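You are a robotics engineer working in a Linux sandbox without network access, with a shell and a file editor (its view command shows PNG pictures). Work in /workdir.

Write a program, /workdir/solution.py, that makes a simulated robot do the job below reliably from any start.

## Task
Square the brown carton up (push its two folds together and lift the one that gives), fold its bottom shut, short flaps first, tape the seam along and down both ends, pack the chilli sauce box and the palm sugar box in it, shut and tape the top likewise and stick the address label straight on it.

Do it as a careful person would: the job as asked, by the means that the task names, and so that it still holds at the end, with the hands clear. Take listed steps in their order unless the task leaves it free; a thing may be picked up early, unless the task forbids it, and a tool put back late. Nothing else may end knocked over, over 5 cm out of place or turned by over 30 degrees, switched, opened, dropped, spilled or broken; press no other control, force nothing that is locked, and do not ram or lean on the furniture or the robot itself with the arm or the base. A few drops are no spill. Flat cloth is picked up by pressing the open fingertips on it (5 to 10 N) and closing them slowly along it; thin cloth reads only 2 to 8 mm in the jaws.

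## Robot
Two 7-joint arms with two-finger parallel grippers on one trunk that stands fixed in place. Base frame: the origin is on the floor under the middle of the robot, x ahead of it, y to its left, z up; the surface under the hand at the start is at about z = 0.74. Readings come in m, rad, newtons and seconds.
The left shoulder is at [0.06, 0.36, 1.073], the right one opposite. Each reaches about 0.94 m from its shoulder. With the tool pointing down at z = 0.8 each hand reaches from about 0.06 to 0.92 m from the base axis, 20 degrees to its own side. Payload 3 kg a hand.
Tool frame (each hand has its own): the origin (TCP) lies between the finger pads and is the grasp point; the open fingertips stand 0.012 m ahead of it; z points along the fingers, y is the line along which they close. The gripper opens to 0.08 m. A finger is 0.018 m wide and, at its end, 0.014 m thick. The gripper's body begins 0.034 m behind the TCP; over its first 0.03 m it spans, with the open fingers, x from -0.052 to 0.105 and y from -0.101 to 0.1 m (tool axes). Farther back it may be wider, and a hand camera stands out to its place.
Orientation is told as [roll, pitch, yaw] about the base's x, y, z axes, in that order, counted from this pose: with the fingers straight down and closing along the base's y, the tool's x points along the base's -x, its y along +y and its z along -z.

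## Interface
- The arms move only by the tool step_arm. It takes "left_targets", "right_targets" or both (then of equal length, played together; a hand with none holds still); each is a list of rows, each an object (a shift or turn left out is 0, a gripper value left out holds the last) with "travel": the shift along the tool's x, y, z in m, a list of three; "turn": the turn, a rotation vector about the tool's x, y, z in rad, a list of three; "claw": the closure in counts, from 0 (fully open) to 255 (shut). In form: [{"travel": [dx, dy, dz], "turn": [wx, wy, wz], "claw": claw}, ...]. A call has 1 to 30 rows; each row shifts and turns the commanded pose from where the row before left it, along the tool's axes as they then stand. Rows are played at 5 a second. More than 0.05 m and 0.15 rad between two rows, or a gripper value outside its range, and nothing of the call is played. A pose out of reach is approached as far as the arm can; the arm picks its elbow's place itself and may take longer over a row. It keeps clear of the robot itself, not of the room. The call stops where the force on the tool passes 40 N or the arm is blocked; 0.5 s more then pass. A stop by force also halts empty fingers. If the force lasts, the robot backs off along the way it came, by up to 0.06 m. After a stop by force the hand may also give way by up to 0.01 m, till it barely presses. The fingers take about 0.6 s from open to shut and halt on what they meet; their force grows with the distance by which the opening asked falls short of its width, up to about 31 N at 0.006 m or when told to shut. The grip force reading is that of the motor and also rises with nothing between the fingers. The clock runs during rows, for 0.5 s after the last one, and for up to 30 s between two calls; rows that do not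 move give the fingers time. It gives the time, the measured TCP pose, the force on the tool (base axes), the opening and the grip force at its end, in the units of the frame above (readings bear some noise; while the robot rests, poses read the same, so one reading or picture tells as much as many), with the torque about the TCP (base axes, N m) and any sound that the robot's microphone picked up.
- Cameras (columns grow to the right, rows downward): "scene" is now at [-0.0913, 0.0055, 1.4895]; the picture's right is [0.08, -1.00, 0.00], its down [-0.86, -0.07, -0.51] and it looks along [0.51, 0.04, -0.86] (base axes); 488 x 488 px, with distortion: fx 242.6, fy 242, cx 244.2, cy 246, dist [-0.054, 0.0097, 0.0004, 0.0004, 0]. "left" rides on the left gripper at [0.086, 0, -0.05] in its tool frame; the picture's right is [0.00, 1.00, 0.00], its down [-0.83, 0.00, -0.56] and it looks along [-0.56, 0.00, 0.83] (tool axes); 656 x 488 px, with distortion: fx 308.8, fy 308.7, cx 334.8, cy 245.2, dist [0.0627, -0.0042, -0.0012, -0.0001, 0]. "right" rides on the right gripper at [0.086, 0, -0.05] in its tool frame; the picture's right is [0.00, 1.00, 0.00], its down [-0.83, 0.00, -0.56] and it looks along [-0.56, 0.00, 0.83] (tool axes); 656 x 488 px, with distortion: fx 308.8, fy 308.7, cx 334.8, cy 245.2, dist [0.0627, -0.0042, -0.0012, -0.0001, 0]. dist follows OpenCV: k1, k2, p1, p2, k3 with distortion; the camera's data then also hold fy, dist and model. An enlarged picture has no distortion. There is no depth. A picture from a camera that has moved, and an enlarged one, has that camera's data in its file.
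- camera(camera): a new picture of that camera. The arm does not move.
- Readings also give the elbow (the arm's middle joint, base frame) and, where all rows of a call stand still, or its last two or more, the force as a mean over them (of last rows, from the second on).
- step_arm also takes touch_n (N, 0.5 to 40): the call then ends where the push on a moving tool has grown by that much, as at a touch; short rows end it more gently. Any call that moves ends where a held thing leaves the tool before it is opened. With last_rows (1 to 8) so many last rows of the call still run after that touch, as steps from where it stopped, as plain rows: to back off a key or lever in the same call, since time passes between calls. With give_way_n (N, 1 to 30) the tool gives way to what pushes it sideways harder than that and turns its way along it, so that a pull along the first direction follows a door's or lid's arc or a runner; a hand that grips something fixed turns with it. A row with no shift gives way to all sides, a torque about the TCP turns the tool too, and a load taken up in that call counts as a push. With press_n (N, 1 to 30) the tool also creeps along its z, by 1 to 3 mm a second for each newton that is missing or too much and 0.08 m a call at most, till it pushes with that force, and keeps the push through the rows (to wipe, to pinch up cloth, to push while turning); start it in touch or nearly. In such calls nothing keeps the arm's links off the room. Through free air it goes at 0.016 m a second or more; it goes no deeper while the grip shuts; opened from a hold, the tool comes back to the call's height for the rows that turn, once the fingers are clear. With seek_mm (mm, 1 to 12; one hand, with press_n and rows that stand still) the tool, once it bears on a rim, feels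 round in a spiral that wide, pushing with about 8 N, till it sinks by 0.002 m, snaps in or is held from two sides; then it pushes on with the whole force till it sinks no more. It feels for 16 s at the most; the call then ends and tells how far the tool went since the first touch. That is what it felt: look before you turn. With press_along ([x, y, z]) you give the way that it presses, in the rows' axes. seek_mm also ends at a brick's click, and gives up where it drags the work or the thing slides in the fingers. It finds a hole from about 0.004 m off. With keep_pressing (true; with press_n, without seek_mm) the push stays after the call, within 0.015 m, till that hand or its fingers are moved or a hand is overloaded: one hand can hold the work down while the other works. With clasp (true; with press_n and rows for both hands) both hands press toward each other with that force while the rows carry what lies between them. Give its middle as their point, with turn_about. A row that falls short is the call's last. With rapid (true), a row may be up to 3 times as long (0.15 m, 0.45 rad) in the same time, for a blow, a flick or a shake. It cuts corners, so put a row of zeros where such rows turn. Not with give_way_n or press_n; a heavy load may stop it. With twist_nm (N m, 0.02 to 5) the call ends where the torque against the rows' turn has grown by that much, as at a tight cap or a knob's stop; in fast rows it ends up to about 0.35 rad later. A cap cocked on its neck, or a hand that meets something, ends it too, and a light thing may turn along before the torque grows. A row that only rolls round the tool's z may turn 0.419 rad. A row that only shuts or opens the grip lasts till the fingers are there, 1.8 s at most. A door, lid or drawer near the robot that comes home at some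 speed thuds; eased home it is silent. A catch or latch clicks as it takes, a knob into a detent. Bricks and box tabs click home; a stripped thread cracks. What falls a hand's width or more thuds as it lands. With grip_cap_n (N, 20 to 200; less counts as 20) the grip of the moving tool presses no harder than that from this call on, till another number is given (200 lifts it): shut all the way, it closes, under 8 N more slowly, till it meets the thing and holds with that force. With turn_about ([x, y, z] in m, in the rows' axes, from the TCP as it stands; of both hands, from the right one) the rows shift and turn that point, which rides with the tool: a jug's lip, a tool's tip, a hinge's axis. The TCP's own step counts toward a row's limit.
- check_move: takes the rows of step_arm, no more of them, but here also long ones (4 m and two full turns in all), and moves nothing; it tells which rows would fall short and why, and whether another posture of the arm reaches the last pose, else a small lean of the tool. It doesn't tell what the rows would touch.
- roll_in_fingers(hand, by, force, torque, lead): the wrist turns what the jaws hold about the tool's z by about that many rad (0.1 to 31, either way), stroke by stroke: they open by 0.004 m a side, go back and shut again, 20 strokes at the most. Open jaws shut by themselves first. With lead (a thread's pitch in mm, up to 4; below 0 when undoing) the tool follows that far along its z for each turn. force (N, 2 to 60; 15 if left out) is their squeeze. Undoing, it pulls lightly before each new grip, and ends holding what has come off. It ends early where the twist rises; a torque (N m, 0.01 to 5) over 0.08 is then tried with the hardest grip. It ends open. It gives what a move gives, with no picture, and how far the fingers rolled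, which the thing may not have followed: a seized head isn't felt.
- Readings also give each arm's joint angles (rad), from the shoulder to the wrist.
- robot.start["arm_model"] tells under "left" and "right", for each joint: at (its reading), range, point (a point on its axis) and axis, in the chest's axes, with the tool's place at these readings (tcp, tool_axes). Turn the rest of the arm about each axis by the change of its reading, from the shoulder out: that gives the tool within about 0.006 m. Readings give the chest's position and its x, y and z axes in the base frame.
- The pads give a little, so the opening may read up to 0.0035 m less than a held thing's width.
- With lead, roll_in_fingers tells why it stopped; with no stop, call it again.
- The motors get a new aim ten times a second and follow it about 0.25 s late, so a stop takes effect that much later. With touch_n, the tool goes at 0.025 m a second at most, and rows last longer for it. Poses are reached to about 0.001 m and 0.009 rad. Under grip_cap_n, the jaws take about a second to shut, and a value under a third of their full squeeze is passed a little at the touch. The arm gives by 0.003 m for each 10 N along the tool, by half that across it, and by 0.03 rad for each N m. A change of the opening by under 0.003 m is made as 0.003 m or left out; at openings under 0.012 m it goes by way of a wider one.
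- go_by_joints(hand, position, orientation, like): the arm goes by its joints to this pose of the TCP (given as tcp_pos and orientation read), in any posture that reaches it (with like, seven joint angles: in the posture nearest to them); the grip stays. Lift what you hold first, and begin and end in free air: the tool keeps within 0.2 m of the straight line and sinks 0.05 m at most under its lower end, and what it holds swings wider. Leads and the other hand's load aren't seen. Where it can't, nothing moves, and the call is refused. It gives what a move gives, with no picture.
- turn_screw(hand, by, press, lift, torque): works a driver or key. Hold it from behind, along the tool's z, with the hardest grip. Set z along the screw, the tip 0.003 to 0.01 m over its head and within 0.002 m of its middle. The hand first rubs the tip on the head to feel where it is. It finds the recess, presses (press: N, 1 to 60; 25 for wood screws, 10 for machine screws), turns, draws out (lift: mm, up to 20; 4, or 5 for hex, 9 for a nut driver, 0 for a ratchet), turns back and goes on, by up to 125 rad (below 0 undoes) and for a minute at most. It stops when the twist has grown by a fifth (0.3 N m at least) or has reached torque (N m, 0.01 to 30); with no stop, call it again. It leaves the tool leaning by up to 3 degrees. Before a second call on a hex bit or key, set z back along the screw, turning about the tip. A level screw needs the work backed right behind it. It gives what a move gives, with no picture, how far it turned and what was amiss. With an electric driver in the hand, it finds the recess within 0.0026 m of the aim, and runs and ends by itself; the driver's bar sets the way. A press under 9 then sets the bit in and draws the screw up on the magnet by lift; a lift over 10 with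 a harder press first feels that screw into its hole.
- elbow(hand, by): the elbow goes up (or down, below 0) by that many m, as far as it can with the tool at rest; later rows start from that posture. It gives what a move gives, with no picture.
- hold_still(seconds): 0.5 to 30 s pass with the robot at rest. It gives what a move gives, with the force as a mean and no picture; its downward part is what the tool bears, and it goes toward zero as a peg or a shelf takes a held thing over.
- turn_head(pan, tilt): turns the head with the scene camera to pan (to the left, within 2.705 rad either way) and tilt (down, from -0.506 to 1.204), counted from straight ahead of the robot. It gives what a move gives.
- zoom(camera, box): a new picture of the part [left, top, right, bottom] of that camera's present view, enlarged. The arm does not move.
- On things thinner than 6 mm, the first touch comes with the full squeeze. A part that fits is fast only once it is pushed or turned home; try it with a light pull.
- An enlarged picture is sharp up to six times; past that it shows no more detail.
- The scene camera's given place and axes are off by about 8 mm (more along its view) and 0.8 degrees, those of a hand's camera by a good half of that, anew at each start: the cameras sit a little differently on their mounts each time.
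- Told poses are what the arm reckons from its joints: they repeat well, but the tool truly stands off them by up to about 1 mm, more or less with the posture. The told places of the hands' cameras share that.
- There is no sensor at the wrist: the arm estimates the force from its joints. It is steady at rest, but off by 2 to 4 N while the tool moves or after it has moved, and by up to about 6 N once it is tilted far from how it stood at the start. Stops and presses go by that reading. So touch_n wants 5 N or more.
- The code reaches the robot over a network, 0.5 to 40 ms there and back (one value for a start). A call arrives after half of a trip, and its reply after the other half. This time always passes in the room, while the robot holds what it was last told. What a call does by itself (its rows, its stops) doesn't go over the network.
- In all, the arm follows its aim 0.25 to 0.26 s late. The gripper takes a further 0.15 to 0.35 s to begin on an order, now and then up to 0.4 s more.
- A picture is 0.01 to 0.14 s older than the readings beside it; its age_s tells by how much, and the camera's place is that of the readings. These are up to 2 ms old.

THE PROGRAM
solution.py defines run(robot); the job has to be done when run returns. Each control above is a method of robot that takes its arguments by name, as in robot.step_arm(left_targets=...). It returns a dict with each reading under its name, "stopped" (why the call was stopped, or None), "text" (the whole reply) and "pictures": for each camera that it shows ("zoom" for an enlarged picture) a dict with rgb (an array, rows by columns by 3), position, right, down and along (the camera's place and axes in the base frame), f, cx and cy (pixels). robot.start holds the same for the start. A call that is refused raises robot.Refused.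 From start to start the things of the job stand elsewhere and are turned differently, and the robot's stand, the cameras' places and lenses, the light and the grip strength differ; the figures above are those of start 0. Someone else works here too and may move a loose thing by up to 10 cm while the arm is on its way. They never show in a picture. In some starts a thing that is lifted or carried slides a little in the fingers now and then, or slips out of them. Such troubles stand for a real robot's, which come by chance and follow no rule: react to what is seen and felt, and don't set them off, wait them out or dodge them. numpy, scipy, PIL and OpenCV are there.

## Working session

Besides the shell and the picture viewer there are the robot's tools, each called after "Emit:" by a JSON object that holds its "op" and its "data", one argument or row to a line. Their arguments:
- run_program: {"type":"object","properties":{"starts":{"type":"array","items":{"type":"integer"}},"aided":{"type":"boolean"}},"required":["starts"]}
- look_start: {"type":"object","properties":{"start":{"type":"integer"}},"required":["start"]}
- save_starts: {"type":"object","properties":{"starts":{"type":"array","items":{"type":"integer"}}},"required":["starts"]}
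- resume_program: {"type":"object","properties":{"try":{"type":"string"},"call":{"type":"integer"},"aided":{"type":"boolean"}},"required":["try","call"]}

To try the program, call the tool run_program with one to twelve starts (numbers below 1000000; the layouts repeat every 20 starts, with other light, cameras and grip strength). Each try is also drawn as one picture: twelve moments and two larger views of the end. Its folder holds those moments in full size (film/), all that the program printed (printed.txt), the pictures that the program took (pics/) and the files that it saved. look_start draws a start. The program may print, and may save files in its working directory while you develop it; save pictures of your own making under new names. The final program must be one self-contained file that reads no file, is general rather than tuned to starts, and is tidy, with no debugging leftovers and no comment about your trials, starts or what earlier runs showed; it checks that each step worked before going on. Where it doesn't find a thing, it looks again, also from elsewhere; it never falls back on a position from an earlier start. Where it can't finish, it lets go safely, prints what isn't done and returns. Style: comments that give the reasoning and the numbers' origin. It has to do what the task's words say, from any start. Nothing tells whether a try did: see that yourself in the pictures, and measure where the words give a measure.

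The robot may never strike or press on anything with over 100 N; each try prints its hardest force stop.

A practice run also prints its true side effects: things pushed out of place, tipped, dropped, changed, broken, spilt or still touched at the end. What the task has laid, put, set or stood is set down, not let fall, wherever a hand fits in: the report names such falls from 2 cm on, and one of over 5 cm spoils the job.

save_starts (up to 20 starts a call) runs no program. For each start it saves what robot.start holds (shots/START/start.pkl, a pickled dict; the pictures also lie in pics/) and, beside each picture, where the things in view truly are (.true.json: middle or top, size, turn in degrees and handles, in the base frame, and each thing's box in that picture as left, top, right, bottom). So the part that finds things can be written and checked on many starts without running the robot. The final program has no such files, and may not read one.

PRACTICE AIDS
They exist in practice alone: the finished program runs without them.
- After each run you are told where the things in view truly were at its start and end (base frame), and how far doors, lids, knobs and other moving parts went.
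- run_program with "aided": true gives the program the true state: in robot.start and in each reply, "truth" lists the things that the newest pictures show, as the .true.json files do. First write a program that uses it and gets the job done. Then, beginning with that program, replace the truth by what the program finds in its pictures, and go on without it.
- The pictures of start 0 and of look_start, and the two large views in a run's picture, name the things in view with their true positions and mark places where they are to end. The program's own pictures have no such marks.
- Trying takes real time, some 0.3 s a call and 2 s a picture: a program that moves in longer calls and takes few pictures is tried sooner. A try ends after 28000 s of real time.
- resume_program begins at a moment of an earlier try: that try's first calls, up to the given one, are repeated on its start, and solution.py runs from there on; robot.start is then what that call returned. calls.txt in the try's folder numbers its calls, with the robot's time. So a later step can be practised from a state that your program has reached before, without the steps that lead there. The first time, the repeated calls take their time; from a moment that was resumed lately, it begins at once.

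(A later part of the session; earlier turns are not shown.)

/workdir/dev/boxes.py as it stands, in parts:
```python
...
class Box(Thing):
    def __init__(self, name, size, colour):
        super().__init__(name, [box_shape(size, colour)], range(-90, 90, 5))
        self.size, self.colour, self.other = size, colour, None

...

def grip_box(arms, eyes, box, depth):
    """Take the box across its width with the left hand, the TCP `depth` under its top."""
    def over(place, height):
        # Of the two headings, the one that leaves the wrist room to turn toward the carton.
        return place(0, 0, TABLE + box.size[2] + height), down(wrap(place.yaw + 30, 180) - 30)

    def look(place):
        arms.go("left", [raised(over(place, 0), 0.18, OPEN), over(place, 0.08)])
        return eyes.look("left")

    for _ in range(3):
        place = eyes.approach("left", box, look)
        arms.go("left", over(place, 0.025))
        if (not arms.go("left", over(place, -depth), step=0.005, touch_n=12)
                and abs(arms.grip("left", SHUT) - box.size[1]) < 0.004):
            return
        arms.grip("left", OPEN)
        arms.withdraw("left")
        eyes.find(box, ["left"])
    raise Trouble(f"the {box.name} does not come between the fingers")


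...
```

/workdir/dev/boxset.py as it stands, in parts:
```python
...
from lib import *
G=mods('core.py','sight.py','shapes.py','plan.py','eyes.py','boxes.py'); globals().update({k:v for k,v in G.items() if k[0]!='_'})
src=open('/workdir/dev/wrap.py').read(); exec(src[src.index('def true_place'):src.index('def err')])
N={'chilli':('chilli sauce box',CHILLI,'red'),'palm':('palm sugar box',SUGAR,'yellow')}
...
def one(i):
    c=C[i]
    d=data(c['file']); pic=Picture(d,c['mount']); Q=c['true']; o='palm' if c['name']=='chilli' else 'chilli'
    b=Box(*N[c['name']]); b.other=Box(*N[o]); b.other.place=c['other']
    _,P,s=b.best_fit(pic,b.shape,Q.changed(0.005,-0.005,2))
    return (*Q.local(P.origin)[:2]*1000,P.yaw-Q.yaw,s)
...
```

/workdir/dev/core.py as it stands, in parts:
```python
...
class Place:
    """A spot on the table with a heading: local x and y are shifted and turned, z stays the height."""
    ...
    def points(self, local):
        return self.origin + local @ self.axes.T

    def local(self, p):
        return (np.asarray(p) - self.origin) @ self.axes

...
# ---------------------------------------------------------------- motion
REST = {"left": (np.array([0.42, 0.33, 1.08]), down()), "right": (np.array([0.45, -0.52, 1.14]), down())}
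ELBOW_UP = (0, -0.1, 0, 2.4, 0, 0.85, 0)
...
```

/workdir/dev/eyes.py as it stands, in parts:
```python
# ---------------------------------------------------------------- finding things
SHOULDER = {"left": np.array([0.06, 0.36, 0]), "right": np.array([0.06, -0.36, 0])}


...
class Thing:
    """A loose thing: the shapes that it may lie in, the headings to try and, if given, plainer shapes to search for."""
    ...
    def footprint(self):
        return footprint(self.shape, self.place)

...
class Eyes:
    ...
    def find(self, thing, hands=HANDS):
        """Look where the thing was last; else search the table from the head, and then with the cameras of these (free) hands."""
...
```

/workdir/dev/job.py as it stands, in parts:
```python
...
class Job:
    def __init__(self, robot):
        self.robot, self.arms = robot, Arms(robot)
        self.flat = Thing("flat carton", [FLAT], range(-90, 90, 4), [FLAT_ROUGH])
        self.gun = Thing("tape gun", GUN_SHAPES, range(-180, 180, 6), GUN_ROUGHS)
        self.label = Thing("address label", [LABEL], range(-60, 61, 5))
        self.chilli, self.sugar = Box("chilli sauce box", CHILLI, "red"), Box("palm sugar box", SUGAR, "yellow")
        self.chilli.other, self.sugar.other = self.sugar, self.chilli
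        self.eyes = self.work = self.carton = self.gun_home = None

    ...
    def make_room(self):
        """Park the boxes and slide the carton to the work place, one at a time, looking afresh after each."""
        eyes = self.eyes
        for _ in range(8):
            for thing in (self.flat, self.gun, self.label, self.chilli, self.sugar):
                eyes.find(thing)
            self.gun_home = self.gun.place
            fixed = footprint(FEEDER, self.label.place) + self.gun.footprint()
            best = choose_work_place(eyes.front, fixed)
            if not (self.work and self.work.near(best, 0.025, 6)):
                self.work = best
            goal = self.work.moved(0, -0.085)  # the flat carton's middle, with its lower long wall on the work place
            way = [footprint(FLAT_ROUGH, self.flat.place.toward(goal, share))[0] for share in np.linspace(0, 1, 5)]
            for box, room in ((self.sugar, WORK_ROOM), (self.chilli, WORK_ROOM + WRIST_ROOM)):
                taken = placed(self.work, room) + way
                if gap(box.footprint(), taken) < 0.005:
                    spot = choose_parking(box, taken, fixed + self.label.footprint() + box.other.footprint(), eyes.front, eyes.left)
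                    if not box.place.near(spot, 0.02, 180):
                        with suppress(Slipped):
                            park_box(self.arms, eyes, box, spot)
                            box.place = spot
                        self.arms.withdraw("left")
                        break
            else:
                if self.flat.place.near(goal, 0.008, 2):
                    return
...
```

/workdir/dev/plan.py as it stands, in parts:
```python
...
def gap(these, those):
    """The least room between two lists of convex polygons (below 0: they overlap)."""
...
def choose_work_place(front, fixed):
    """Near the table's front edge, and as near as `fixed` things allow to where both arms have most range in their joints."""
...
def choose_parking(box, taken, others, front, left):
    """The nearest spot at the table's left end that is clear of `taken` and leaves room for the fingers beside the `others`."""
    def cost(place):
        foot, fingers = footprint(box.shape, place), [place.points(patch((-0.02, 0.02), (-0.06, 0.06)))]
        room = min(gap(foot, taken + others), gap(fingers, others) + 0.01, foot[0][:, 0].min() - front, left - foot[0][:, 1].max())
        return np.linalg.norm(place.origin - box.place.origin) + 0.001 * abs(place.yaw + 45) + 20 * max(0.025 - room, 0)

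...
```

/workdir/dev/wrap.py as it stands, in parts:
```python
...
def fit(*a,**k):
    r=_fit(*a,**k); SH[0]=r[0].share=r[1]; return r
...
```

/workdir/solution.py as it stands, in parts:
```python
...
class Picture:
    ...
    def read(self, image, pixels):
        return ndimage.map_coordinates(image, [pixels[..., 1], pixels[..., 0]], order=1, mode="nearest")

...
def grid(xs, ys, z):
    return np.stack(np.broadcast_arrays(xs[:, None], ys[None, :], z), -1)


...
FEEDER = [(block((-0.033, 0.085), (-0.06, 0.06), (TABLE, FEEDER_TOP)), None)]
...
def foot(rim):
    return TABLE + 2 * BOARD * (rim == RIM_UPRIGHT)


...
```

```bash
cd /workdir/dev; python3 - <<'E'
s=open('boxes.py').read()
a=s.index("        self.size, self.colour, self.other"); b=s.index("def grip_box")
s=s[:a]+'''        self.size, self.colour, self.beside = size, colour, []

    def best_fit(self, picture, shape, place):
        """What lies against the things beside it in the picture, or is hidden by them, does not count."""
        hiding = [(place.local(thing.place.points(thing.shape[0][0])), None) for thing in self.beside if thing.place]
        return shape, *fit([picture], shape + hiding, place)


'''+s[b:]
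open('boxes.py','w').write(s)
s=open('job.py').read()
s=s.replace('''        self.chilli.other, self.sugar.other = self.sugar, self.chilli
''','''        self.chilli.beside, self.sugar.beside = [self.sugar, self.feeder], [self.chilli, self.feeder]
''')
s=s.replace('''        self.chilli, self.sugar = Box(''','''        self.feeder = Thing("label feeder", [FEEDER], ())
        self.chilli, self.sugar = Box(''')
s=s.replace('''            for thing in (self.flat, self.gun, self.label, self.chilli, self.sugar):
                eyes.find(thing)
            self.gun_home = self.gun.place
            fixed = footprint(FEEDER, self.label.place) + self.gun.footprint()
            best = choose_work_place(eyes.front, fixed)
''','''            self.gun_home, self.feeder.place = eyes.find(self.gun), eyes.find(self.label)
            for thing in (self.chilli, self.sugar, self.flat):
                eyes.find(thing)
            best = choose_work_place(eyes.front, self.feeder.footprint() + self.gun.footprint())
''')
s=s.replace('''                    spot = choose_parking(box, taken, fixed + self.label.footprint() + box.other.footprint(), eyes.front, eyes.left)
''','''                    others = [part for thing in (self.label, *box.beside) for part in thing.footprint()]
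                    spot = choose_parking(box, taken, others, eyes.front, eyes.left)
''')
open('job.py','w').write(s)
s=open('plan.py').read()
a=s.index("        room = min(gap(foot, taken + others)")
s=s[:a]+'''        to_edge = min(foot[0][:, 0].min() - front, left - foot[0][:, 1].max())
        room = min(gap(foot, taken + others), gap(fingers, others) + 0.01, to_edge + 0.01)
        return np.linalg.norm(place.origin - box.place.origin) + 0.001 * abs(place.yaw + 45) + 20 * max(0.025 - room, 0)

    spots = grid(front + np.arange(0.04, 0.5, 0.015), left - np.arange(0.04, 0.25, 0.015), 0).reshape(-1, 3)
    spots = spots[np.linalg.norm(spots - SHOULDER["left"], axis=1) < 0.77]  # the reach of a hand that points down
    return min((Place(x, y, yaw) for x, y, _ in spots for yaw in (-90, -60, -30, 0, 15)), key=cost)
'''
open('plan.py','w').write(s)
s=open('eyes.py').read(); line='SHOULDER = {"left": np.array([0.06, 0.36, 0]), "right": np.array([0.06, -0.36, 0])}\n'
s=s.replace(line+'\n\n',''); open('eyes.py','w').write(s)
s=open('core.py').read(); s=s.replace('REST = {"left"',line+'REST = {"left"'); open('core.py','w').write(s)
s=open('boxset.py').read(); s=s.replace("b.other=Box(*N[o]); b.other.place=c['other']","b.beside=[Box(*N[o])]; b.beside[0].place=c['other']"); open('boxset.py','w').write(s)
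E
head -8 eyes.py; sed -n 28,66p job.py; ./all.sh wrap.py; python3 -m pyflakes ../solution.py 2>&1 | head
```

```text
# ---------------------------------------------------------------- finding things
def within(hand, p, radius):
    """The point, drawn in level toward the hand's shoulder till it lies no farther from it than `radius`."""
    out = at_height(p, 0) - SHOULDER[hand]
    return p - out * max(0, 1 - radius / np.linalg.norm(out))


class Thing:

    def see_held_carton(self, rim):
        self.carton = self.eyes.locate(shut_shape(rim), self.carton, "shut", in_view=0.6)

    def prepare(self):
        self.arms.withdraw()
        self.eyes = Eyes(self.robot, self.arms)
        self.eyes.calibrate(self.flat)
        self.make_room()

    def make_room(self):
        """Park the boxes and slide the carton to the work place, one at a time, looking afresh after each."""
        eyes = self.eyes
        for _ in range(8):
            self.gun_home, self.feeder.place = eyes.find(self.gun), eyes.find(self.label)
            for thing in (self.chilli, self.sugar, self.flat):
                eyes.find(thing)
            best = choose_work_place(eyes.front, self.feeder.footprint() + self.gun.footprint())
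            if not (self.work and self.work.near(best, 0.025, 6)):
                self.work = best
            goal = self.work.moved(0, -0.085)  # the flat carton's middle, with its lower long wall on the work place
            way = [footprint(FLAT_ROUGH, self.flat.place.toward(goal, share))[0] for share in np.linspace(0, 1, 5)]
            for box, room in ((self.sugar, WORK_ROOM), (self.chilli, WORK_ROOM + WRIST_ROOM)):
                taken = placed(self.work, room) + way
                if gap(box.footprint(), taken) < 0.005:
                    others = [part for thing in (self.label, *box.beside) for part in thing.footprint()]
                    spot = choose_parking(box, taken, others, eyes.front, eyes.left)
                    if not box.place.near(spot, 0.02, 180):
                        with suppress(Slipped):
                            park_box(self.arms, eyes, box, spot)
                            box.place = spot
                        self.arms.withdraw("left")
                        break
            else:
                if self.flat.place.near(goal, 0.008, 2):
                    return
                with suppress(Blocked):
                    slide_flat(self.arms, self.flat.place, goal)
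                self.arms.withdraw()
1616 /workdir/solution.py
python3.13: No module named pyflakes
```

Emit:
{"op": "run_program", "data": {
  "starts": [301,302,303,305,307,308,309,310,313,315,316,319],
  "aided": true
}}

```text
start 301: the program ran to its end; ended at 815 s after 443 calls; force stops 1, the hardest at 40 N; side effects: none; picture: runs/098_start301/film.png
truly, at the start (base frame, m): brown carton middle [0.568, -0.043, 0.742], turned -82.0 degrees; chilli sauce box middle [0.486, 0.154, 0.775], turned 1.0 degrees; brown carton inside top [0.524, -0.049, 0.828], turned -82.0 degrees; palm sugar box middle [0.529, 0.325, 0.765], turned 56.0 degrees; address label middle [0.673, 0.227, 0.815], turned -98.0 degrees; brown carton back wall middle [0.592, -0.211, 0.752], turned to 178.0 degrees (shut 90.0, open 0.0); brown carton back bottom flap middle [0.499, -0.224, 0.752], turned to 0.0 degrees (shut 90.0, open 0.0); label feeder middle [0.699, 0.223, 0.777], turned -98.0 degrees; brown carton back top flap middle [0.685, -0.198, 0.752], turned to 0.0 degrees (shut 90.0, open 0.0); brown carton front bottom flap middle [0.476, -0.056, 0.742], turned to 0.0 degrees (shut 90.0, open 0.0); brown carton left wall middle [0.564, -0.008, 0.749], turned to 2.0 degrees (shut 90.0, open 0.0); brown carton front top flap middle [0.661, -0.029, 0.742], turned to 0.0 degrees (shut 90.0, open 0.0); brown carton left bottom flap middle [0.474, -0.02, 0.749], turned to 0.0 degrees (shut 90.0, open 0.0); brown carton left top flap middle [0.653, 0.005, 0.749], turned to 0.0 degrees (shut 90.0, open 0.0); leaflet middle [0.899, -0.094, 0.873], turned -103.0 degrees; red tape gun middle [0.695, -0.485, 0.769], turned 22.0 degrees
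truly, at the end (base frame, m): brown carton middle [0.587, -0.059, 0.792], turned -77.0 degrees; address label middle [0.55, -0.077, 0.845], turned -166.0 degrees; brown carton left wall middle [0.477, 0.038, 0.792], turned to 87.7 degrees (shut 90.0, open 0.0); brown carton left top flap middle [0.488, -0.004, 0.839], turned to 89.7 degrees (shut 90.0, open 0.0); label feeder middle [0.699, 0.223, 0.777], turned -98.0 degrees
truly, parts that move: brown carton back wall turns from 90 (shut) to 0 (open) degrees: 178 at the start, 45 to 178 on the way, 92.3 at the end; brown carton back bottom flap turns from 90 (shut) to 0 (open) degrees: 0 at the start, -86.5 to 90.1 on the way, 90 at the end; brown carton back top flap turns from 90 (shut) to 0 (open) degrees: 0 at the start, -89.5 to 90.3 on the way, 89.9 at the end; brown carton front bottom flap turns from 90 (shut) to 0 (open) degrees: 0 at the start, -1.5 to 90 on the way, 90 at the end; brown carton left wall turns from 90 (shut) to 0 (open) degrees: 2 at the start, 2 to 135 on the way, 87.7 at the end; brown carton front top flap turns from 90 (shut) to 0 (open) degrees: 0 at the start, -89.6 to 90.3 on the way, 90 at the end; brown carton left bottom flap turns from 90 (shut) to 0 (open) degrees: 0 at the start, 0 to 89.8 on the way, 89.7 at the end; brown carton left top flap turns from 90 (shut) to 0 (open) degrees: 0 at the start, 0 to 90 on the way, 89.7 at the end
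SPY 423  take_label:1298 stopped in row 1 (left hand): the force on the tool passed its limit at 40 N (the readings are from after the stop); the commanded pose is now the measured one ['stops so far: 1, the hardest at 40 N']
label slant 0.9378373606922707
done t=815 calls 443 real 1454

start 302: the program ran to its end; ended at 54 s after 55 calls; force stops 0; side effects: none; picture: runs/098_start302/film.png
truly, at the start (base frame, m): brown carton middle [0.577, -0.103, 0.742], turned -88.0 degrees; chilli sauce box middle [0.614, 0.185, 0.775], turned -94.0 degrees; brown carton inside top [0.533, -0.105, 0.828], turned -88.0 degrees; palm sugar box middle [0.521, 0.249, 0.765], turned -85.0 degrees; address label middle [0.79, 0.13, 0.815], turned -110.0 degrees; brown carton back wall middle [0.583, -0.273, 0.752], turned to 178.0 degrees (shut 90.0, open 0.0); brown carton back top flap middle [0.677, -0.27, 0.752], turned to 0.0 degrees (shut 90.0, open 0.0); brown carton back bottom flap middle [0.49, -0.276, 0.752], turned to 0.0 degrees (shut 90.0, open 0.0); brown carton front top flap middle [0.671, -0.1, 0.742], turned to 0.0 degrees (shut 90.0, open 0.0); brown carton left wall middle [0.576, -0.068, 0.749], turned to 2.0 degrees (shut 90.0, open 0.0); brown carton left top flap middle [0.666, -0.065, 0.749], turned to 0.0 degrees (shut 90.0, open 0.0); brown carton front bottom flap middle [0.484, -0.106, 0.742], turned to 0.0 degrees (shut 90.0, open 0.0); brown carton left bottom flap middle [0.486, -0.071, 0.749], turned to 0.0 degrees (shut 90.0, open 0.0); red tape gun middle [0.678, -0.517, 0.769], turned 12.0 degrees
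truly, at the end (base frame, m): brown carton middle [0.577, -0.103, 0.742], turned -88.0 degrees; chilli sauce box middle [0.614, 0.185, 0.775], turned -94.0 degrees; brown carton inside top [0.533, -0.105, 0.828], turned -88.0 degrees; palm sugar box middle [0.521, 0.249, 0.765], turned -85.0 degrees; address label middle [0.79, 0.13, 0.815], turned -110.0 degrees; red tape gun middle [0.678, -0.517, 0.769], turned 12.0 degrees; brown carton right bottom flap middle [0.495, -0.311, 0.745], turned to -0.0 degrees (shut 90.0, open 0.0)
truly, parts that move: brown carton back wall turns from 90 (shut) to 0 (open) degrees: 178 at the start, 178 to 178 on the way, 178 at the end; brown carton back top flap turns from 90 (shut) to 0 (open) degrees: 0 at the start, 0 to 0 on the way, 0 at the end; brown carton back bottom flap turns from 90 (shut) to 0 (open) degrees: 0 at the start, 0 to 0 on the way, 0 at the end; brown carton front top flap turns from 90 (shut) to 0 (open) degrees: 0 at the start, 0 to 0 on the way, 0 at the end; brown carton left wall turns from 90 (shut) to 0 (open) degrees: 2 at the start, 2 to 2 on the way, 2 at the end; brown carton left top flap turns from 90 (shut) to 0 (open) degrees: 0 at the start, 0 to 0 on the way, 0 at the end; brown carton front bottom flap turns from 90 (shut) to 0 (open) degrees: 0 at the start, 0 to 0 on the way, 0 at the end; brown carton left bottom flap turns from 90 (shut) to 0 (open) degrees: 0 at the start, 0 to 0 on the way, 0 at the end
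TROUBLE call 52 the cameras do not agree on where the carton lies [('prepare', 1365), ('w', 1578), ('calibrate', 669)]

start 303: the program ran to its end; ended at 1139 s after 611 calls; force stops 0; side effects: none; picture: runs/098_start303/film.png
truly, at the start (base frame, m): brown carton middle [0.605, -0.145, 0.742], turned -90.0 degrees; chilli sauce box middle [0.534, 0.062, 0.775], turned 26.0 degrees; brown carton inside top [0.56, -0.145, 0.828], turned -90.0 degrees; palm sugar box middle [0.547, 0.264, 0.765], turned -136.0 degrees; address label middle [0.725, 0.105, 0.815], turned -90.0 degrees; brown carton front bottom flap middle [0.511, -0.145, 0.742], turned to 0.0 degrees (shut 90.0, open 0.0); brown carton back bottom flap middle [0.511, -0.315, 0.752], turned to 0.0 degrees (shut 90.0, open 0.0); brown carton back wall middle [0.605, -0.315, 0.752], turned to 178.0 degrees (shut 90.0, open 0.0); brown carton left bottom flap middle [0.515, -0.11, 0.749], turned to 0.0 degrees (shut 90.0, open 0.0); brown carton left wall middle [0.605, -0.11, 0.749], turned to 2.0 degrees (shut 90.0, open 0.0); label feeder middle [0.751, 0.105, 0.777], turned -90.0 degrees; brown carton front top flap middle [0.699, -0.145, 0.742], turned to 0.0 degrees (shut 90.0, open 0.0); brown carton left top flap middle [0.695, -0.11, 0.749], turned to 0.0 degrees (shut 90.0, open 0.0); brown carton back top flap middle [0.699, -0.315, 0.752], turned to 0.0 degrees (shut 90.0, open 0.0); jar lid middle [0.665, 0.57, 0.755], turned -90.0 degrees
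truly, at the end (base frame, m): brown carton middle [0.641, -0.081, 0.792], turned -79.0 degrees; address label middle [0.606, -0.098, 0.845], turned -169.0 degrees; red tape gun middle [0.625, -0.573, 0.769], turned 9.0 degrees; brown carton left wall middle [0.534, 0.02, 0.792], turned to 87.8 degrees (shut 90.0, open 0.0); brown carton left top flap middle [0.544, -0.022, 0.839], turned to 89.7 degrees (shut 90.0, open 0.0)
truly, parts that move: brown carton front bottom flap turns from 90 (shut) to 0 (open) degrees: 0 at the start, -2.7 to 90 on the way, 90 at the end; brown carton back bottom flap turns from 90 (shut) to 0 (open) degrees: 0 at the start, -89.5 to 90 on the way, 90 at the end; brown carton back wall turns from 90 (shut) to 0 (open) degrees: 178 at the start, 45 to 178 on the way, 92.2 at the end; brown carton left bottom flap turns from 90 (shut) to 0 (open) degrees: 0 at the start, 0 to 89.7 on the way, 89.7 at the end; brown carton left wall turns from 90 (shut) to 0 (open) degrees: 2 at the start, 2 to 135 on the way, 87.8 at the end; brown carton front top flap turns from 90 (shut) to 0 (open) degrees: 0 at the start, -87.9 to 90.3 on the way, 89.8 at the end; brown carton left top flap turns from 90 (shut) to 0 (open) degrees: 0 at the start, 0 to 90.6 on the way, 89.7 at the end; brown carton back top flap turns from 90 (shut) to 0 (open) degrees: 0 at the start, -91.8 to 90.1 on the way, 89.9 at the end
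TAPE NOT SEEN 372
TAPE NOT SEEN 421
TAPE NOT SEEN 534
label slant 0.23480980502219495
done t=1139 calls 611 real 1623

start 305: the program ran to its end; ended at 838 s after 453 calls; force stops 0; side effects: none; picture: runs/098_start305/film.png
truly, at the start (base frame, m): brown carton middle [0.582, -0.121, 0.742], turned -85.0 degrees; chilli sauce box middle [0.558, 0.119, 0.775], turned 170.0 degrees; brown carton inside top [0.538, -0.124, 0.828], turned -85.0 degrees; palm sugar box middle [0.578, 0.225, 0.765], turned 10.0 degrees; address label middle [0.725, 0.155, 0.815], turned -90.0 degrees; brown carton back bottom flap middle [0.502, -0.298, 0.752], turned to 0.0 degrees (shut 90.0, open 0.0); brown carton back wall middle [0.596, -0.29, 0.752], turned to 178.0 degrees (shut 90.0, open 0.0); label feeder middle [0.751, 0.155, 0.777], turned -90.0 degrees; brown carton front bottom flap middle [0.489, -0.128, 0.742], turned to 0.0 degrees (shut 90.0, open 0.0); brown carton left bottom flap middle [0.49, -0.093, 0.749], turned to 0.0 degrees (shut 90.0, open 0.0); brown carton left wall middle [0.58, -0.086, 0.749], turned to 2.0 degrees (shut 90.0, open 0.0); brown carton back top flap middle [0.689, -0.283, 0.752], turned to 0.0 degrees (shut 90.0, open 0.0); brown carton front top flap middle [0.676, -0.113, 0.742], turned to 0.0 degrees (shut 90.0, open 0.0); brown carton left top flap middle [0.669, -0.079, 0.749], turned to 0.0 degrees (shut 90.0, open 0.0); red tape gun middle [0.624, -0.521, 0.769], turned 10.0 degrees
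truly, at the end (base frame, m): brown carton middle [0.636, -0.058, 0.792], turned -77.0 degrees; address label middle [0.599, -0.076, 0.846], turned -167.0 degrees; brown carton left wall middle [0.525, 0.039, 0.792], turned to 87.8 degrees (shut 90.0, open 0.0); red tape gun middle [0.631, -0.521, 0.769], turned 9.0 degrees; brown carton left top flap middle [0.536, -0.003, 0.839], turned to 89.7 degrees (shut 90.0, open 0.0)
truly, parts that move: brown carton back bottom flap turns from 90 (shut) to 0 (open) degrees: 0 at the start, -87.7 to 90 on the way, 90 at the end; brown carton back wall turns from 90 (shut) to 0 (open) degrees: 178 at the start, 45 to 178 on the way, 92.2 at the end; brown carton front bottom flap turns from 90 (shut) to 0 (open) degrees: 0 at the start, -3.1 to 90 on the way, 90 at the end; brown carton left bottom flap turns from 90 (shut) to 0 (open) degrees: 0 at the start, 0 to 89.7 on the way, 89.7 at the end; brown carton left wall turns from 90 (shut) to 0 (open) degrees: 2 at the start, 2 to 135 on the way, 87.8 at the end; brown carton back top flap turns from 90 (shut) to 0 (open) degrees: 0 at the start, -87.5 to 90 on the way, 89.9 at the end; brown carton front top flap turns from 90 (shut) to 0 (open) degrees: 0 at the start, -89 to 90 on the way, 89.9 at the end; brown carton left top flap turns from 90 (shut) to 0 (open) degrees: 0 at the start, 0 to 89.7 on the way, 89.7 at the end
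label slant 0.05180415511341607
done t=838 calls 453 real 1107

start 307: the program ran to its end; ended at 502 s after 285 calls; force stops 1, the hardest at 40 N; side effects: none; picture: runs/098_start307/film.png
truly, at the start (base frame, m): brown carton middle [0.541, -0.046, 0.742], turned -89.0 degrees; chilli sauce box middle [0.477, 0.157, 0.775], turned -4.0 degrees; brown carton inside top [0.496, -0.046, 0.828], turned -89.0 degrees; palm sugar box middle [0.494, 0.283, 0.765], turned 49.0 degrees; address label middle [0.67, 0.27, 0.815], turned -125.0 degrees; brown carton back bottom flap middle [0.449, -0.217, 0.752], turned to 0.0 degrees (shut 90.0, open 0.0); brown carton back wall middle [0.543, -0.216, 0.752], turned to 178.0 degrees (shut 90.0, open 0.0); brown carton front bottom flap middle [0.447, -0.047, 0.742], turned to 0.0 degrees (shut 90.0, open 0.0); brown carton back top flap middle [0.637, -0.214, 0.752], turned to 0.0 degrees (shut 90.0, open 0.0); brown carton left bottom flap middle [0.45, -0.012, 0.749], turned to 0.0 degrees (shut 90.0, open 0.0); brown carton left wall middle [0.54, -0.011, 0.749], turned to 2.0 degrees (shut 90.0, open 0.0); brown carton front top flap middle [0.634, -0.045, 0.742], turned to 0.0 degrees (shut 90.0, open 0.0); brown carton left top flap middle [0.63, -0.009, 0.749], turned to 0.0 degrees (shut 90.0, open 0.0); label feeder middle [0.691, 0.255, 0.777], turned -125.0 degrees; red tape gun middle [0.648, -0.434, 0.769], turned 4.0 degrees
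truly, at the end (base frame, m): brown carton middle [0.411, -0.065, 0.792], turned 104.0 degrees; chilli sauce box middle [0.645, 0.415, 0.775], turned 0.0 degrees; brown carton inside top [0.496, -0.044, 0.748], turned 104.0 degrees; palm sugar box middle [0.51, 0.355, 0.765], turned -30.0 degrees; address label middle [0.67, 0.27, 0.815], turned -125.0 degrees; brown carton right top flap middle [0.464, 0.076, 0.883], turned to 0.5 degrees (shut 90.0, open 0.0); brown carton right wall middle [0.465, 0.076, 0.793], turned to 88.6 degrees (shut 90.0, open 0.0); label feeder middle [0.691, 0.255, 0.777], turned -125.0 degrees; brown carton back top flap middle [0.607, -0.011, 0.876], turned to -43.1 degrees (shut 90.0, open 0.0); red tape gun middle [0.654, -0.435, 0.769], turned 3.0 degrees; brown carton right bottom flap middle [0.476, 0.035, 0.746], turned to 89.7 degrees (shut 90.0, open 0.0); brown carton left top flap middle [0.525, -0.16, 0.883], turned to 0.0 degrees (shut 90.0, open 0.0)
truly, parts that move: brown carton back bottom flap turns from 90 (shut) to 0 (open) degrees: 0 at the start, -87.7 to 90 on the way, 89.7 at the end; brown carton back wall turns from 90 (shut) to 0 (open) degrees: 178 at the start, 45 to 178 on the way, 91.4 at the end; brown carton front bottom flap turns from 90 (shut) to 0 (open) degrees: 0 at the start, -2 to 90 on the way, 89.9 at the end; brown carton back top flap turns from 90 (shut) to 0 (open) degrees: 0 at the start, -87.8 to 3.1 on the way, -43.1 at the end; brown carton left bottom flap turns from 90 (shut) to 0 (open) degrees: 0 at the start, 0 to 89.7 on the way, 89.7 at the end; brown carton left wall turns from 90 (shut) to 0 (open) degrees: 2 at the start, 2 to 135 on the way, 88.6 at the end; brown carton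 front top flap turns from 90 (shut) to 0 (open) degrees: 0 at the start, -89.8 to 1.6 on the way, -44.5 at the end; brown carton left top flap turns from 90 (shut) to 0 (open) degrees: 0 at the start, 0 to 0 on the way, 0 at the end
SPY 90  open_sleeve:830 stopped in row 7 (right hand): the force on the tool passed its limit at 40 N (the readings are from after the stop); the commanded pose is now the measured one ['stops so far: 1, the hardest at 40 N']
TROUBLE call 278 left hand out of reach, approached as far as the arm can: row 1 (row 1: joint 6, 7 at its end (1 is at the shoulder); short by 0.011 m and 0.017 rad) [('turn_upright', 1470), ('spread', 966), ('move', 177), ('take', 194)]

start 308: the program ran to its end; ended at 824 s after 453 calls; force stops 0; side effects: none; picture: runs/098_start308/film.png
truly, at the start (base frame, m): brown carton middle [0.575, -0.077, 0.742], turned -80.0 degrees; chilli sauce box middle [0.495, 0.137, 0.775], turned 1.0 degrees; brown carton inside top [0.532, -0.085, 0.828], turned -80.0 degrees; palm sugar box middle [0.519, 0.315, 0.765], turned 105.0 degrees; address label middle [0.658, 0.231, 0.815], turned -90.0 degrees; label feeder middle [0.684, 0.231, 0.777], turned -90.0 degrees; brown carton back wall middle [0.606, -0.244, 0.752], turned to 178.0 degrees (shut 90.0, open 0.0); brown carton back bottom flap middle [0.514, -0.261, 0.752], turned to 0.0 degrees (shut 90.0, open 0.0); brown carton front bottom flap middle [0.483, -0.094, 0.742], turned to 0.0 degrees (shut 90.0, open 0.0); brown carton left wall middle [0.569, -0.043, 0.749], turned to 2.0 degrees (shut 90.0, open 0.0); brown carton left bottom flap middle [0.481, -0.059, 0.749], turned to 0.0 degrees (shut 90.0, open 0.0); brown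 carton back top flap middle [0.698, -0.227, 0.752], turned to 0.0 degrees (shut 90.0, open 0.0); brown carton front top flap middle [0.668, -0.06, 0.742], turned to 0.0 degrees (shut 90.0, open 0.0); brown carton left top flap middle [0.658, -0.026, 0.749], turned to 0.0 degrees (shut 90.0, open 0.0)
truly, at the end (base frame, m): brown carton middle [0.586, -0.018, 0.792], turned -77.0 degrees; address label middle [0.546, -0.036, 0.845], turned -167.0 degrees; brown carton left top flap middle [0.485, 0.037, 0.839], turned to 89.7 degrees (shut 90.0, open 0.0); brown carton left wall middle [0.474, 0.078, 0.792], turned to 88.2 degrees (shut 90.0, open 0.0); label feeder middle [0.684, 0.231, 0.777], turned -89.0 degrees; red tape gun middle [0.628, -0.46, 0.769], turned 29.0 degrees; brown carton front top flap middle [0.544, -0.028, 0.843], turned to 90.0 degrees (shut 90.0, open 0.0)
truly, parts that move: brown carton back wall turns from 90 (shut) to 0 (open) degrees: 178 at the start, 45 to 178 on the way, 91.8 at the end; brown carton back bottom flap turns from 90 (shut) to 0 (open) degrees: 0 at the start, -90.2 to 90.1 on the way, 90 at the end; brown carton front bottom flap turns from 90 (shut) to 0 (open) degrees: 0 at the start, -2 to 90.1 on the way, 90 at the end; brown carton left wall turns from 90 (shut) to 0 (open) degrees: 2 at the start, 2 to 135 on the way, 88.2 at the end; brown carton left bottom flap turns from 90 (shut) to 0 (open) degrees: 0 at the start, 0 to 90 on the way, 89.7 at the end; brown carton back top flap turns from 90 (shut) to 0 (open) degrees: 0 at the start, -87.8 to 90.1 on the way, 89.9 at the end; brown carton front top flap turns from 90 (shut) to 0 (open) degrees: 0 at the start, -89.9 to 90 on the way, 90 at the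 end; brown carton left top flap turns from 90 (shut) to 0 (open) degrees: 0 at the start, 0 to 89.8 on the way, 89.7 at the end
label slant 0.008150186952519789
done t=824 calls 453 real 1099

start 309: the program ran to its end; ended at 905 s after 516 calls; force stops 0; side effects: none; picture: runs/098_start309/film.png
truly, at the start (base frame, m): brown carton middle [0.555, -0.145, 0.742], turned -90.0 degrees; chilli sauce box middle [0.461, 0.068, 0.775], turned -9.0 degrees; brown carton inside top [0.51, -0.145, 0.828], turned -90.0 degrees; palm sugar box middle [0.463, 0.253, 0.765], turned -133.0 degrees; address label middle [0.675, 0.105, 0.815], turned -90.0 degrees; label feeder middle [0.701, 0.105, 0.777], turned -90.0 degrees; brown carton back wall middle [0.555, -0.315, 0.752], turned to 178.0 degrees (shut 90.0, open 0.0); brown carton back bottom flap middle [0.461, -0.315, 0.752], turned to 0.0 degrees (shut 90.0, open 0.0); brown carton back top flap middle [0.649, -0.315, 0.752], turned to 0.0 degrees (shut 90.0, open 0.0); brown carton front bottom flap middle [0.461, -0.145, 0.742], turned to 0.0 degrees (shut 90.0, open 0.0); brown carton left wall middle [0.555, -0.11, 0.749], turned to 2.0 degrees (shut 90.0, open 0.0); brown carton left bottom flap middle [0.465, -0.11, 0.749], turned to 0.0 degrees (shut 90.0, open 0.0); brown carton front top flap middle [0.649, -0.145, 0.742], turned to 0.0 degrees (shut 90.0, open 0.0); brown carton left top flap middle [0.645, -0.11, 0.749], turned to 0.0 degrees (shut 90.0, open 0.0); red tape gun middle [0.574, -0.571, 0.769], turned 10.0 degrees
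truly, at the end (base frame, m): brown carton middle [0.584, -0.08, 0.792], turned -78.0 degrees; address label middle [0.546, -0.098, 0.845], turned -168.0 degrees; red tape gun middle [0.582, -0.572, 0.769], turned 9.0 degrees; brown carton left wall middle [0.475, 0.019, 0.792], turned to 87.9 degrees (shut 90.0, open 0.0); brown carton left top flap middle [0.485, -0.023, 0.839], turned to 89.7 degrees (shut 90.0, open 0.0)
truly, parts that move: brown carton back wall turns from 90 (shut) to 0 (open) degrees: 178 at the start, 45 to 178 on the way, 92.1 at the end; brown carton back bottom flap turns from 90 (shut) to 0 (open) degrees: 0 at the start, -88.6 to 90.3 on the way, 90 at the end; brown carton back top flap turns from 90 (shut) to 0 (open) degrees: 0 at the start, -88.4 to 90.3 on the way, 89.9 at the end; brown carton front bottom flap turns from 90 (shut) to 0 (open) degrees: 0 at the start, -2.3 to 90.1 on the way, 90 at the end; brown carton left wall turns from 90 (shut) to 0 (open) degrees: 2 at the start, 2 to 135 on the way, 87.9 at the end; brown carton left bottom flap turns from 90 (shut) to 0 (open) degrees: 0 at the start, 0 to 90 on the way, 89.7 at the end; brown carton front top flap turns from 90 (shut) to 0 (open) degrees: 0 at the start, -87.5 to 90.3 on the way, 90 at the end; brown carton left top flap turns from 90 (shut) to 0 (open) degrees: 0 at the start, 0 to 90 on the way, 89.7 at the end
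SPY 59 make_room park_box:1246 stopped in row 8 (left hand): the held thing left the tool; the commanded pose is now the measured one []
SPY 59 make_room park_box:1246 ['heard: thud']
SPY 193 strip put_gun:1097 stopped in row 30 (right hand): the held thing left the tool; the commanded pose is now the measured one []
label slant 0.45697464873346405
done t=905 calls 516 real 1206

start 310: the program ran to its end; ended at 236 s after 150 calls; force stops 0; side effects: none; picture: runs/098_start310/film.png
truly, at the start (base frame, m): brown carton middle [0.605, -0.245, 0.742], turned -90.0 degrees; chilli sauce box middle [0.55, -0.04, 0.775], turned 2.0 degrees; brown carton inside top [0.56, -0.245, 0.828], turned -90.0 degrees; palm sugar box middle [0.616, 0.131, 0.765], turned -1.0 degrees; address label middle [0.725, 0.005, 0.815], turned -90.0 degrees; brown carton back wall middle [0.605, -0.415, 0.752], turned to 178.0 degrees (shut 90.0, open 0.0); brown carton back bottom flap middle [0.511, -0.415, 0.752], turned to 0.0 degrees (shut 90.0, open 0.0); label feeder middle [0.751, 0.005, 0.777], turned -90.0 degrees; brown carton back top flap middle [0.699, -0.415, 0.752], turned to 0.0 degrees (shut 90.0, open 0.0); brown carton front bottom flap middle [0.511, -0.245, 0.742], turned to 0.0 degrees (shut 90.0, open 0.0); brown carton left wall middle [0.605, -0.21, 0.749], turned to 2.0 degrees (shut 90.0, open 0.0); brown carton left bottom flap middle [0.515, -0.21, 0.749], turned to 0.0 degrees (shut 90.0, open 0.0); brown carton front top flap middle [0.699, -0.245, 0.742], turned to 0.0 degrees (shut 90.0, open 0.0); brown carton left top flap middle [0.695, -0.21, 0.749], turned to 0.0 degrees (shut 90.0, open 0.0); red tape gun middle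 [0.624, -0.671, 0.769], turned 10.0 degrees; jar lid middle [0.665, 0.47, 0.755], turned -90.0 degrees
truly, at the end (base frame, m): brown carton middle [0.461, -0.188, 0.876], turned -77.0 degrees; chilli sauce box middle [0.784, 0.187, 0.775], turned -30.0 degrees; brown carton inside top [0.545, -0.169, 0.921], turned -77.0 degrees; palm sugar box middle [0.649, 0.175, 0.765], turned -30.0 degrees; address label middle [0.725, 0.005, 0.815], turned -90.0 degrees; brown carton right bottom flap middle [0.565, -0.248, 0.924], turned to 88.8 degrees (shut 90.0, open 0.0); brown carton right wall middle [0.573, -0.29, 0.876], turned to 88.0 degrees (shut 90.0, open 0.0); brown carton front bottom flap middle [0.494, -0.181, 0.954], turned to 51.9 degrees (shut 90.0, open 0.0); brown carton back bottom flap middle [0.599, -0.163, 0.954], turned to 50.7 degrees (shut 90.0, open 0.0); jar lid middle [0.665, 0.47, 0.755], turned -90.0 degrees; brown carton right top flap middle [0.573, -0.29, 0.787], turned to 0.1 degrees (shut 90.0, open 0.0); brown carton left wall middle [0.519, -0.053, 0.876], turned to 88.0 degrees (shut 90.0, open 0.0); red tape gun middle [0.624, -0.671, 0.769], turned 10.0 degrees
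truly, parts that move: brown carton back wall turns from 90 (shut) to 0 (open) degrees: 178 at the start, 45 to 178 on the way, 92 at the end; brown carton back bottom flap turns from 90 (shut) to 0 (open) degrees: 0 at the start, -89 to 89 on the way, 50.7 at the end; brown carton back top flap turns from 90 (shut) to 0 (open) degrees: 0 at the start, -0.1 to 2.5 on the way, 1.2 at the end; brown carton front bottom flap turns from 90 (shut) to 0 (open) degrees: 0 at the start, -2.9 to 89.5 on the way, 51.9 at the end; brown carton left wall turns from 90 (shut) to 0 (open) degrees: 2 at the start, 2 to 135 on the way, 88 at the end; brown carton left bottom flap turns from 90 (shut) to 0 (open) degrees: 0 at the start, 0 to 90.3 on the way, 88.8 at the end; brown carton front top flap turns from 90 (shut) to 0 (open) degrees: 0 at the start, -1.7 to 1.1 on the way, 0 at the end; brown carton left top flap turns from 90 (shut) to 0 (open) degrees: 0 at the start, 0 to 0 on the way, 0 at the end
TROUBLE call 143 the flaps do not lie level under the left hand [('<lambda>', 1346), ('shut', 1417), ('shut_flaps', 1008), ('hold_seam', 1019)]

start 313: the program ran to its end; ended at 44 s after 42 calls; force stops 1, the hardest at 40 N; side effects: none; picture: runs/098_start313/film.png
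truly, at the start (base frame, m): brown carton middle [0.564, -0.193, 0.742], turned -99.0 degrees; chilli sauce box middle [0.487, -0.001, 0.775], turned 8.0 degrees; brown carton inside top [0.52, -0.186, 0.828], turned -99.0 degrees; palm sugar box middle [0.556, 0.197, 0.765], turned 94.0 degrees; address label middle [0.651, 0.131, 0.815], turned -77.0 degrees; label feeder middle [0.677, 0.137, 0.777], turned -77.0 degrees; brown carton back top flap middle [0.631, -0.375, 0.752], turned to 0.0 degrees (shut 90.0, open 0.0); brown carton back wall middle [0.538, -0.361, 0.752], turned to 178.0 degrees (shut 90.0, open 0.0); brown carton back bottom flap middle [0.445, -0.347, 0.752], turned to 0.0 degrees (shut 90.0, open 0.0); brown carton front top flap middle [0.657, -0.207, 0.742], turned to 0.0 degrees (shut 90.0, open 0.0); brown carton left top flap middle [0.658, -0.172, 0.749], turned to 0.0 degrees (shut 90.0, open 0.0); leaflet middle [0.861, -0.198, 0.873], turned -84.0 degrees; brown carton left wall middle [0.569, -0.158, 0.749], turned to 2.0 degrees (shut 90.0, open 0.0); jar lid middle [0.615, 0.52, 0.755], turned -90.0 degrees; brown carton front bottom flap middle [0.471, -0.179, 0.742], turned to 0.0 degrees (shut 90.0, open 0.0); brown carton left bottom flap middle [0.48, -0.145, 0.749], turned to 0.0 degrees (shut 90.0, open 0.0)
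truly, at the end (base frame, m): brown carton middle [0.564, -0.193, 0.742], turned -99.0 degrees; chilli sauce box middle [0.487, -0.001, 0.775], turned 8.0 degrees; brown carton inside top [0.52, -0.186, 0.828], turned -99.0 degrees; palm sugar box middle [0.554, 0.197, 0.765], turned 95.0 degrees; address label middle [0.651, 0.131, 0.815], turned -77.0 degrees; brown carton right bottom flap middle [0.444, -0.382, 0.745], turned to -0.0 degrees (shut 90.0, open 0.0); brown carton right wall middle [0.533, -0.396, 0.745], turned to 2.0 degrees (shut 90.0, open 0.0); brown carton back bottom flap middle [0.445, -0.347, 0.752], turned to 0.0 degrees (shut 90.0, open 0.0); brown carton back wall middle [0.538, -0.361, 0.752], turned to 178.0 degrees (shut 90.0, open 0.0); jar lid middle [0.615, 0.52, 0.755], turned -90.0 degrees; red tape gun middle [0.59, -0.664, 0.769], turned 5.0 degrees; label feeder middle [0.677, 0.137, 0.777], turned -77.0 degrees; brown carton right top flap middle [0.621, -0.41, 0.745], turned to -0.0 degrees (shut 90.0, open 0.0)
truly, parts that move: brown carton back top flap turns from 90 (shut) to 0 (open) degrees: 0 at the start, 0 to 0 on the way, 0 at the end; brown carton back wall turns from 90 (shut) to 0 (open) degrees: 178 at the start, 178 to 178 on the way, 178 at the end; brown carton back bottom flap turns from 90 (shut) to 0 (open) degrees: 0 at the start, 0 to 0 on the way, 0 at the end; brown carton front top flap turns from 90 (shut) to 0 (open) degrees: 0 at the start, 0 to 0 on the way, 0 at the end; brown carton left top flap turns from 90 (shut) to 0 (open) degrees: 0 at the start, 0 to 0 on the way, 0 at the end; brown carton left wall turns from 90 (shut) to 0 (open) degrees: 2 at the start, 2 to 2 on the way, 2 at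 the end; brown carton front bottom flap turns from 90 (shut) to 0 (open) degrees: 0 at the start, 0 to 0 on the way, 0 at the end; brown carton left bottom flap turns from 90 (shut) to 0 (open) degrees: 0 at the start, 0 to 0 on the way, 0 at the end
SPY 36 park_box grip_box:1229 stopped in row 1 (left hand): the force on the tool passed its limit at 40 N (the readings are from after the stop); the commanded pose is now the measured one ['stops so far: 1, the hardest at 40 N']
TROUBLE call 36 stopped in row 1 (left hand): the force on the tool passed its limit at 40 N (the readings are from after the stop); the commanded pose is now the measured one [('prepare', 1366), ('make_room', 1387), ('park_box', 1243), ('grip_box', 1229), ('grip', 222), ('take', 192)]

start 315: the program ran to its end; ended at 1055 s after 577 calls; force stops 0; side effects: none; picture: runs/098_start315/film.png
truly, at the start (base frame, m): brown carton middle [0.562, -0.206, 0.742], turned -79.0 degrees; chilli sauce box middle [0.552, 0.006, 0.775], turned 30.0 degrees; brown carton inside top [0.518, -0.215, 0.828], turned -79.0 degrees; palm sugar box middle [0.58, 0.244, 0.765], turned -138.0 degrees; address label middle [0.791, 0.052, 0.815], turned -90.0 degrees; label feeder middle [0.817, 0.052, 0.777], turned -90.0 degrees; brown carton back bottom flap middle [0.504, -0.391, 0.752], turned to 0.0 degrees (shut 90.0, open 0.0); brown carton front bottom flap middle [0.47, -0.225, 0.742], turned to 0.0 degrees (shut 90.0, open 0.0); brown carton left bottom flap middle [0.467, -0.189, 0.749], turned to 0.0 degrees (shut 90.0, open 0.0); brown carton back wall middle [0.596, -0.373, 0.752], turned to 178.0 degrees (shut 90.0, open 0.0); brown carton left wall middle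 [0.555, -0.172, 0.749], turned to 2.0 degrees (shut 90.0, open 0.0); jar lid middle [0.665, 0.52, 0.755], turned -90.0 degrees; brown carton left top flap middle [0.643, -0.154, 0.749], turned to 0.0 degrees (shut 90.0, open 0.0); brown carton back top flap middle [0.688, -0.354, 0.752], turned to 0.0 degrees (shut 90.0, open 0.0); brown carton front top flap middle [0.654, -0.188, 0.742], turned to 0.0 degrees (shut 90.0, open 0.0)
truly, at the end (base frame, m): brown carton middle [0.634, -0.126, 0.792], turned -77.0 degrees; address label middle [0.597, -0.146, 0.845], turned -167.0 degrees; red tape gun middle [0.634, -0.572, 0.769], turned 12.0 degrees; brown carton right top flap middle [0.567, -0.225, 0.839], turned to 89.7 degrees (shut 90.0, open 0.0); brown carton right wall middle [0.578, -0.267, 0.792], turned to 88.4 degrees (shut 90.0, open 0.0)
truly, parts that move: brown carton back bottom flap turns from 90 (shut) to 0 (open) degrees: 0 at the start, -86.6 to 90.3 on the way, 90 at the end; brown carton front bottom flap turns from 90 (shut) to 0 (open) degrees: 0 at the start, -2.1 to 90.3 on the way, 90 at the end; brown carton left bottom flap turns from 90 (shut) to 0 (open) degrees: 0 at the start, 0 to 90 on the way, 89.7 at the end; brown carton back wall turns from 90 (shut) to 0 (open) degrees: 178 at the start, 45 to 178 on the way, 91.6 at the end; brown carton left wall turns from 90 (shut) to 0 (open) degrees: 2 at the start, 2 to 135 on the way, 88.4 at the end; brown carton left top flap turns from 90 (shut) to 0 (open) degrees: 0 at the start, 0 to 89.8 on the way, 89.7 at the end; brown carton back top flap turns from 90 (shut) to 0 (open) degrees: 0 at the start, -88.8 to 90.1 on the way, 89.8 at the end; brown carton front top flap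 turns from 90 (shut) to 0 (open) degrees: 0 at the start, -86.6 to 90.1 on the way, 89.9 at the end
SPY 153 strip fetch_gun:1455 stopped in row 5 (right hand): the held thing left the tool; the commanded pose is now the measured one []
TAPE NOT SEEN 173
SPY 185 lay_strip roll:1158 stopped in row 10 (right hand): the held thing left the tool; the commanded pose is now the measured one []
SPY 185 lay_strip roll:1158 ['heard: thud']
TAPE NOT SEEN 222
SPY 478 strip fetch_gun:1455 stopped in row 4 (right hand): the held thing left the tool; the commanded pose is now the measured one []
TAPE NOT SEEN 487
label slant 0.07331805678877856
done t=1054 calls 577 real 1451

start 316: the program ran to its end; ended at 909 s after 510 calls; force stops 0; side effects: none; picture: runs/098_start316/film.png
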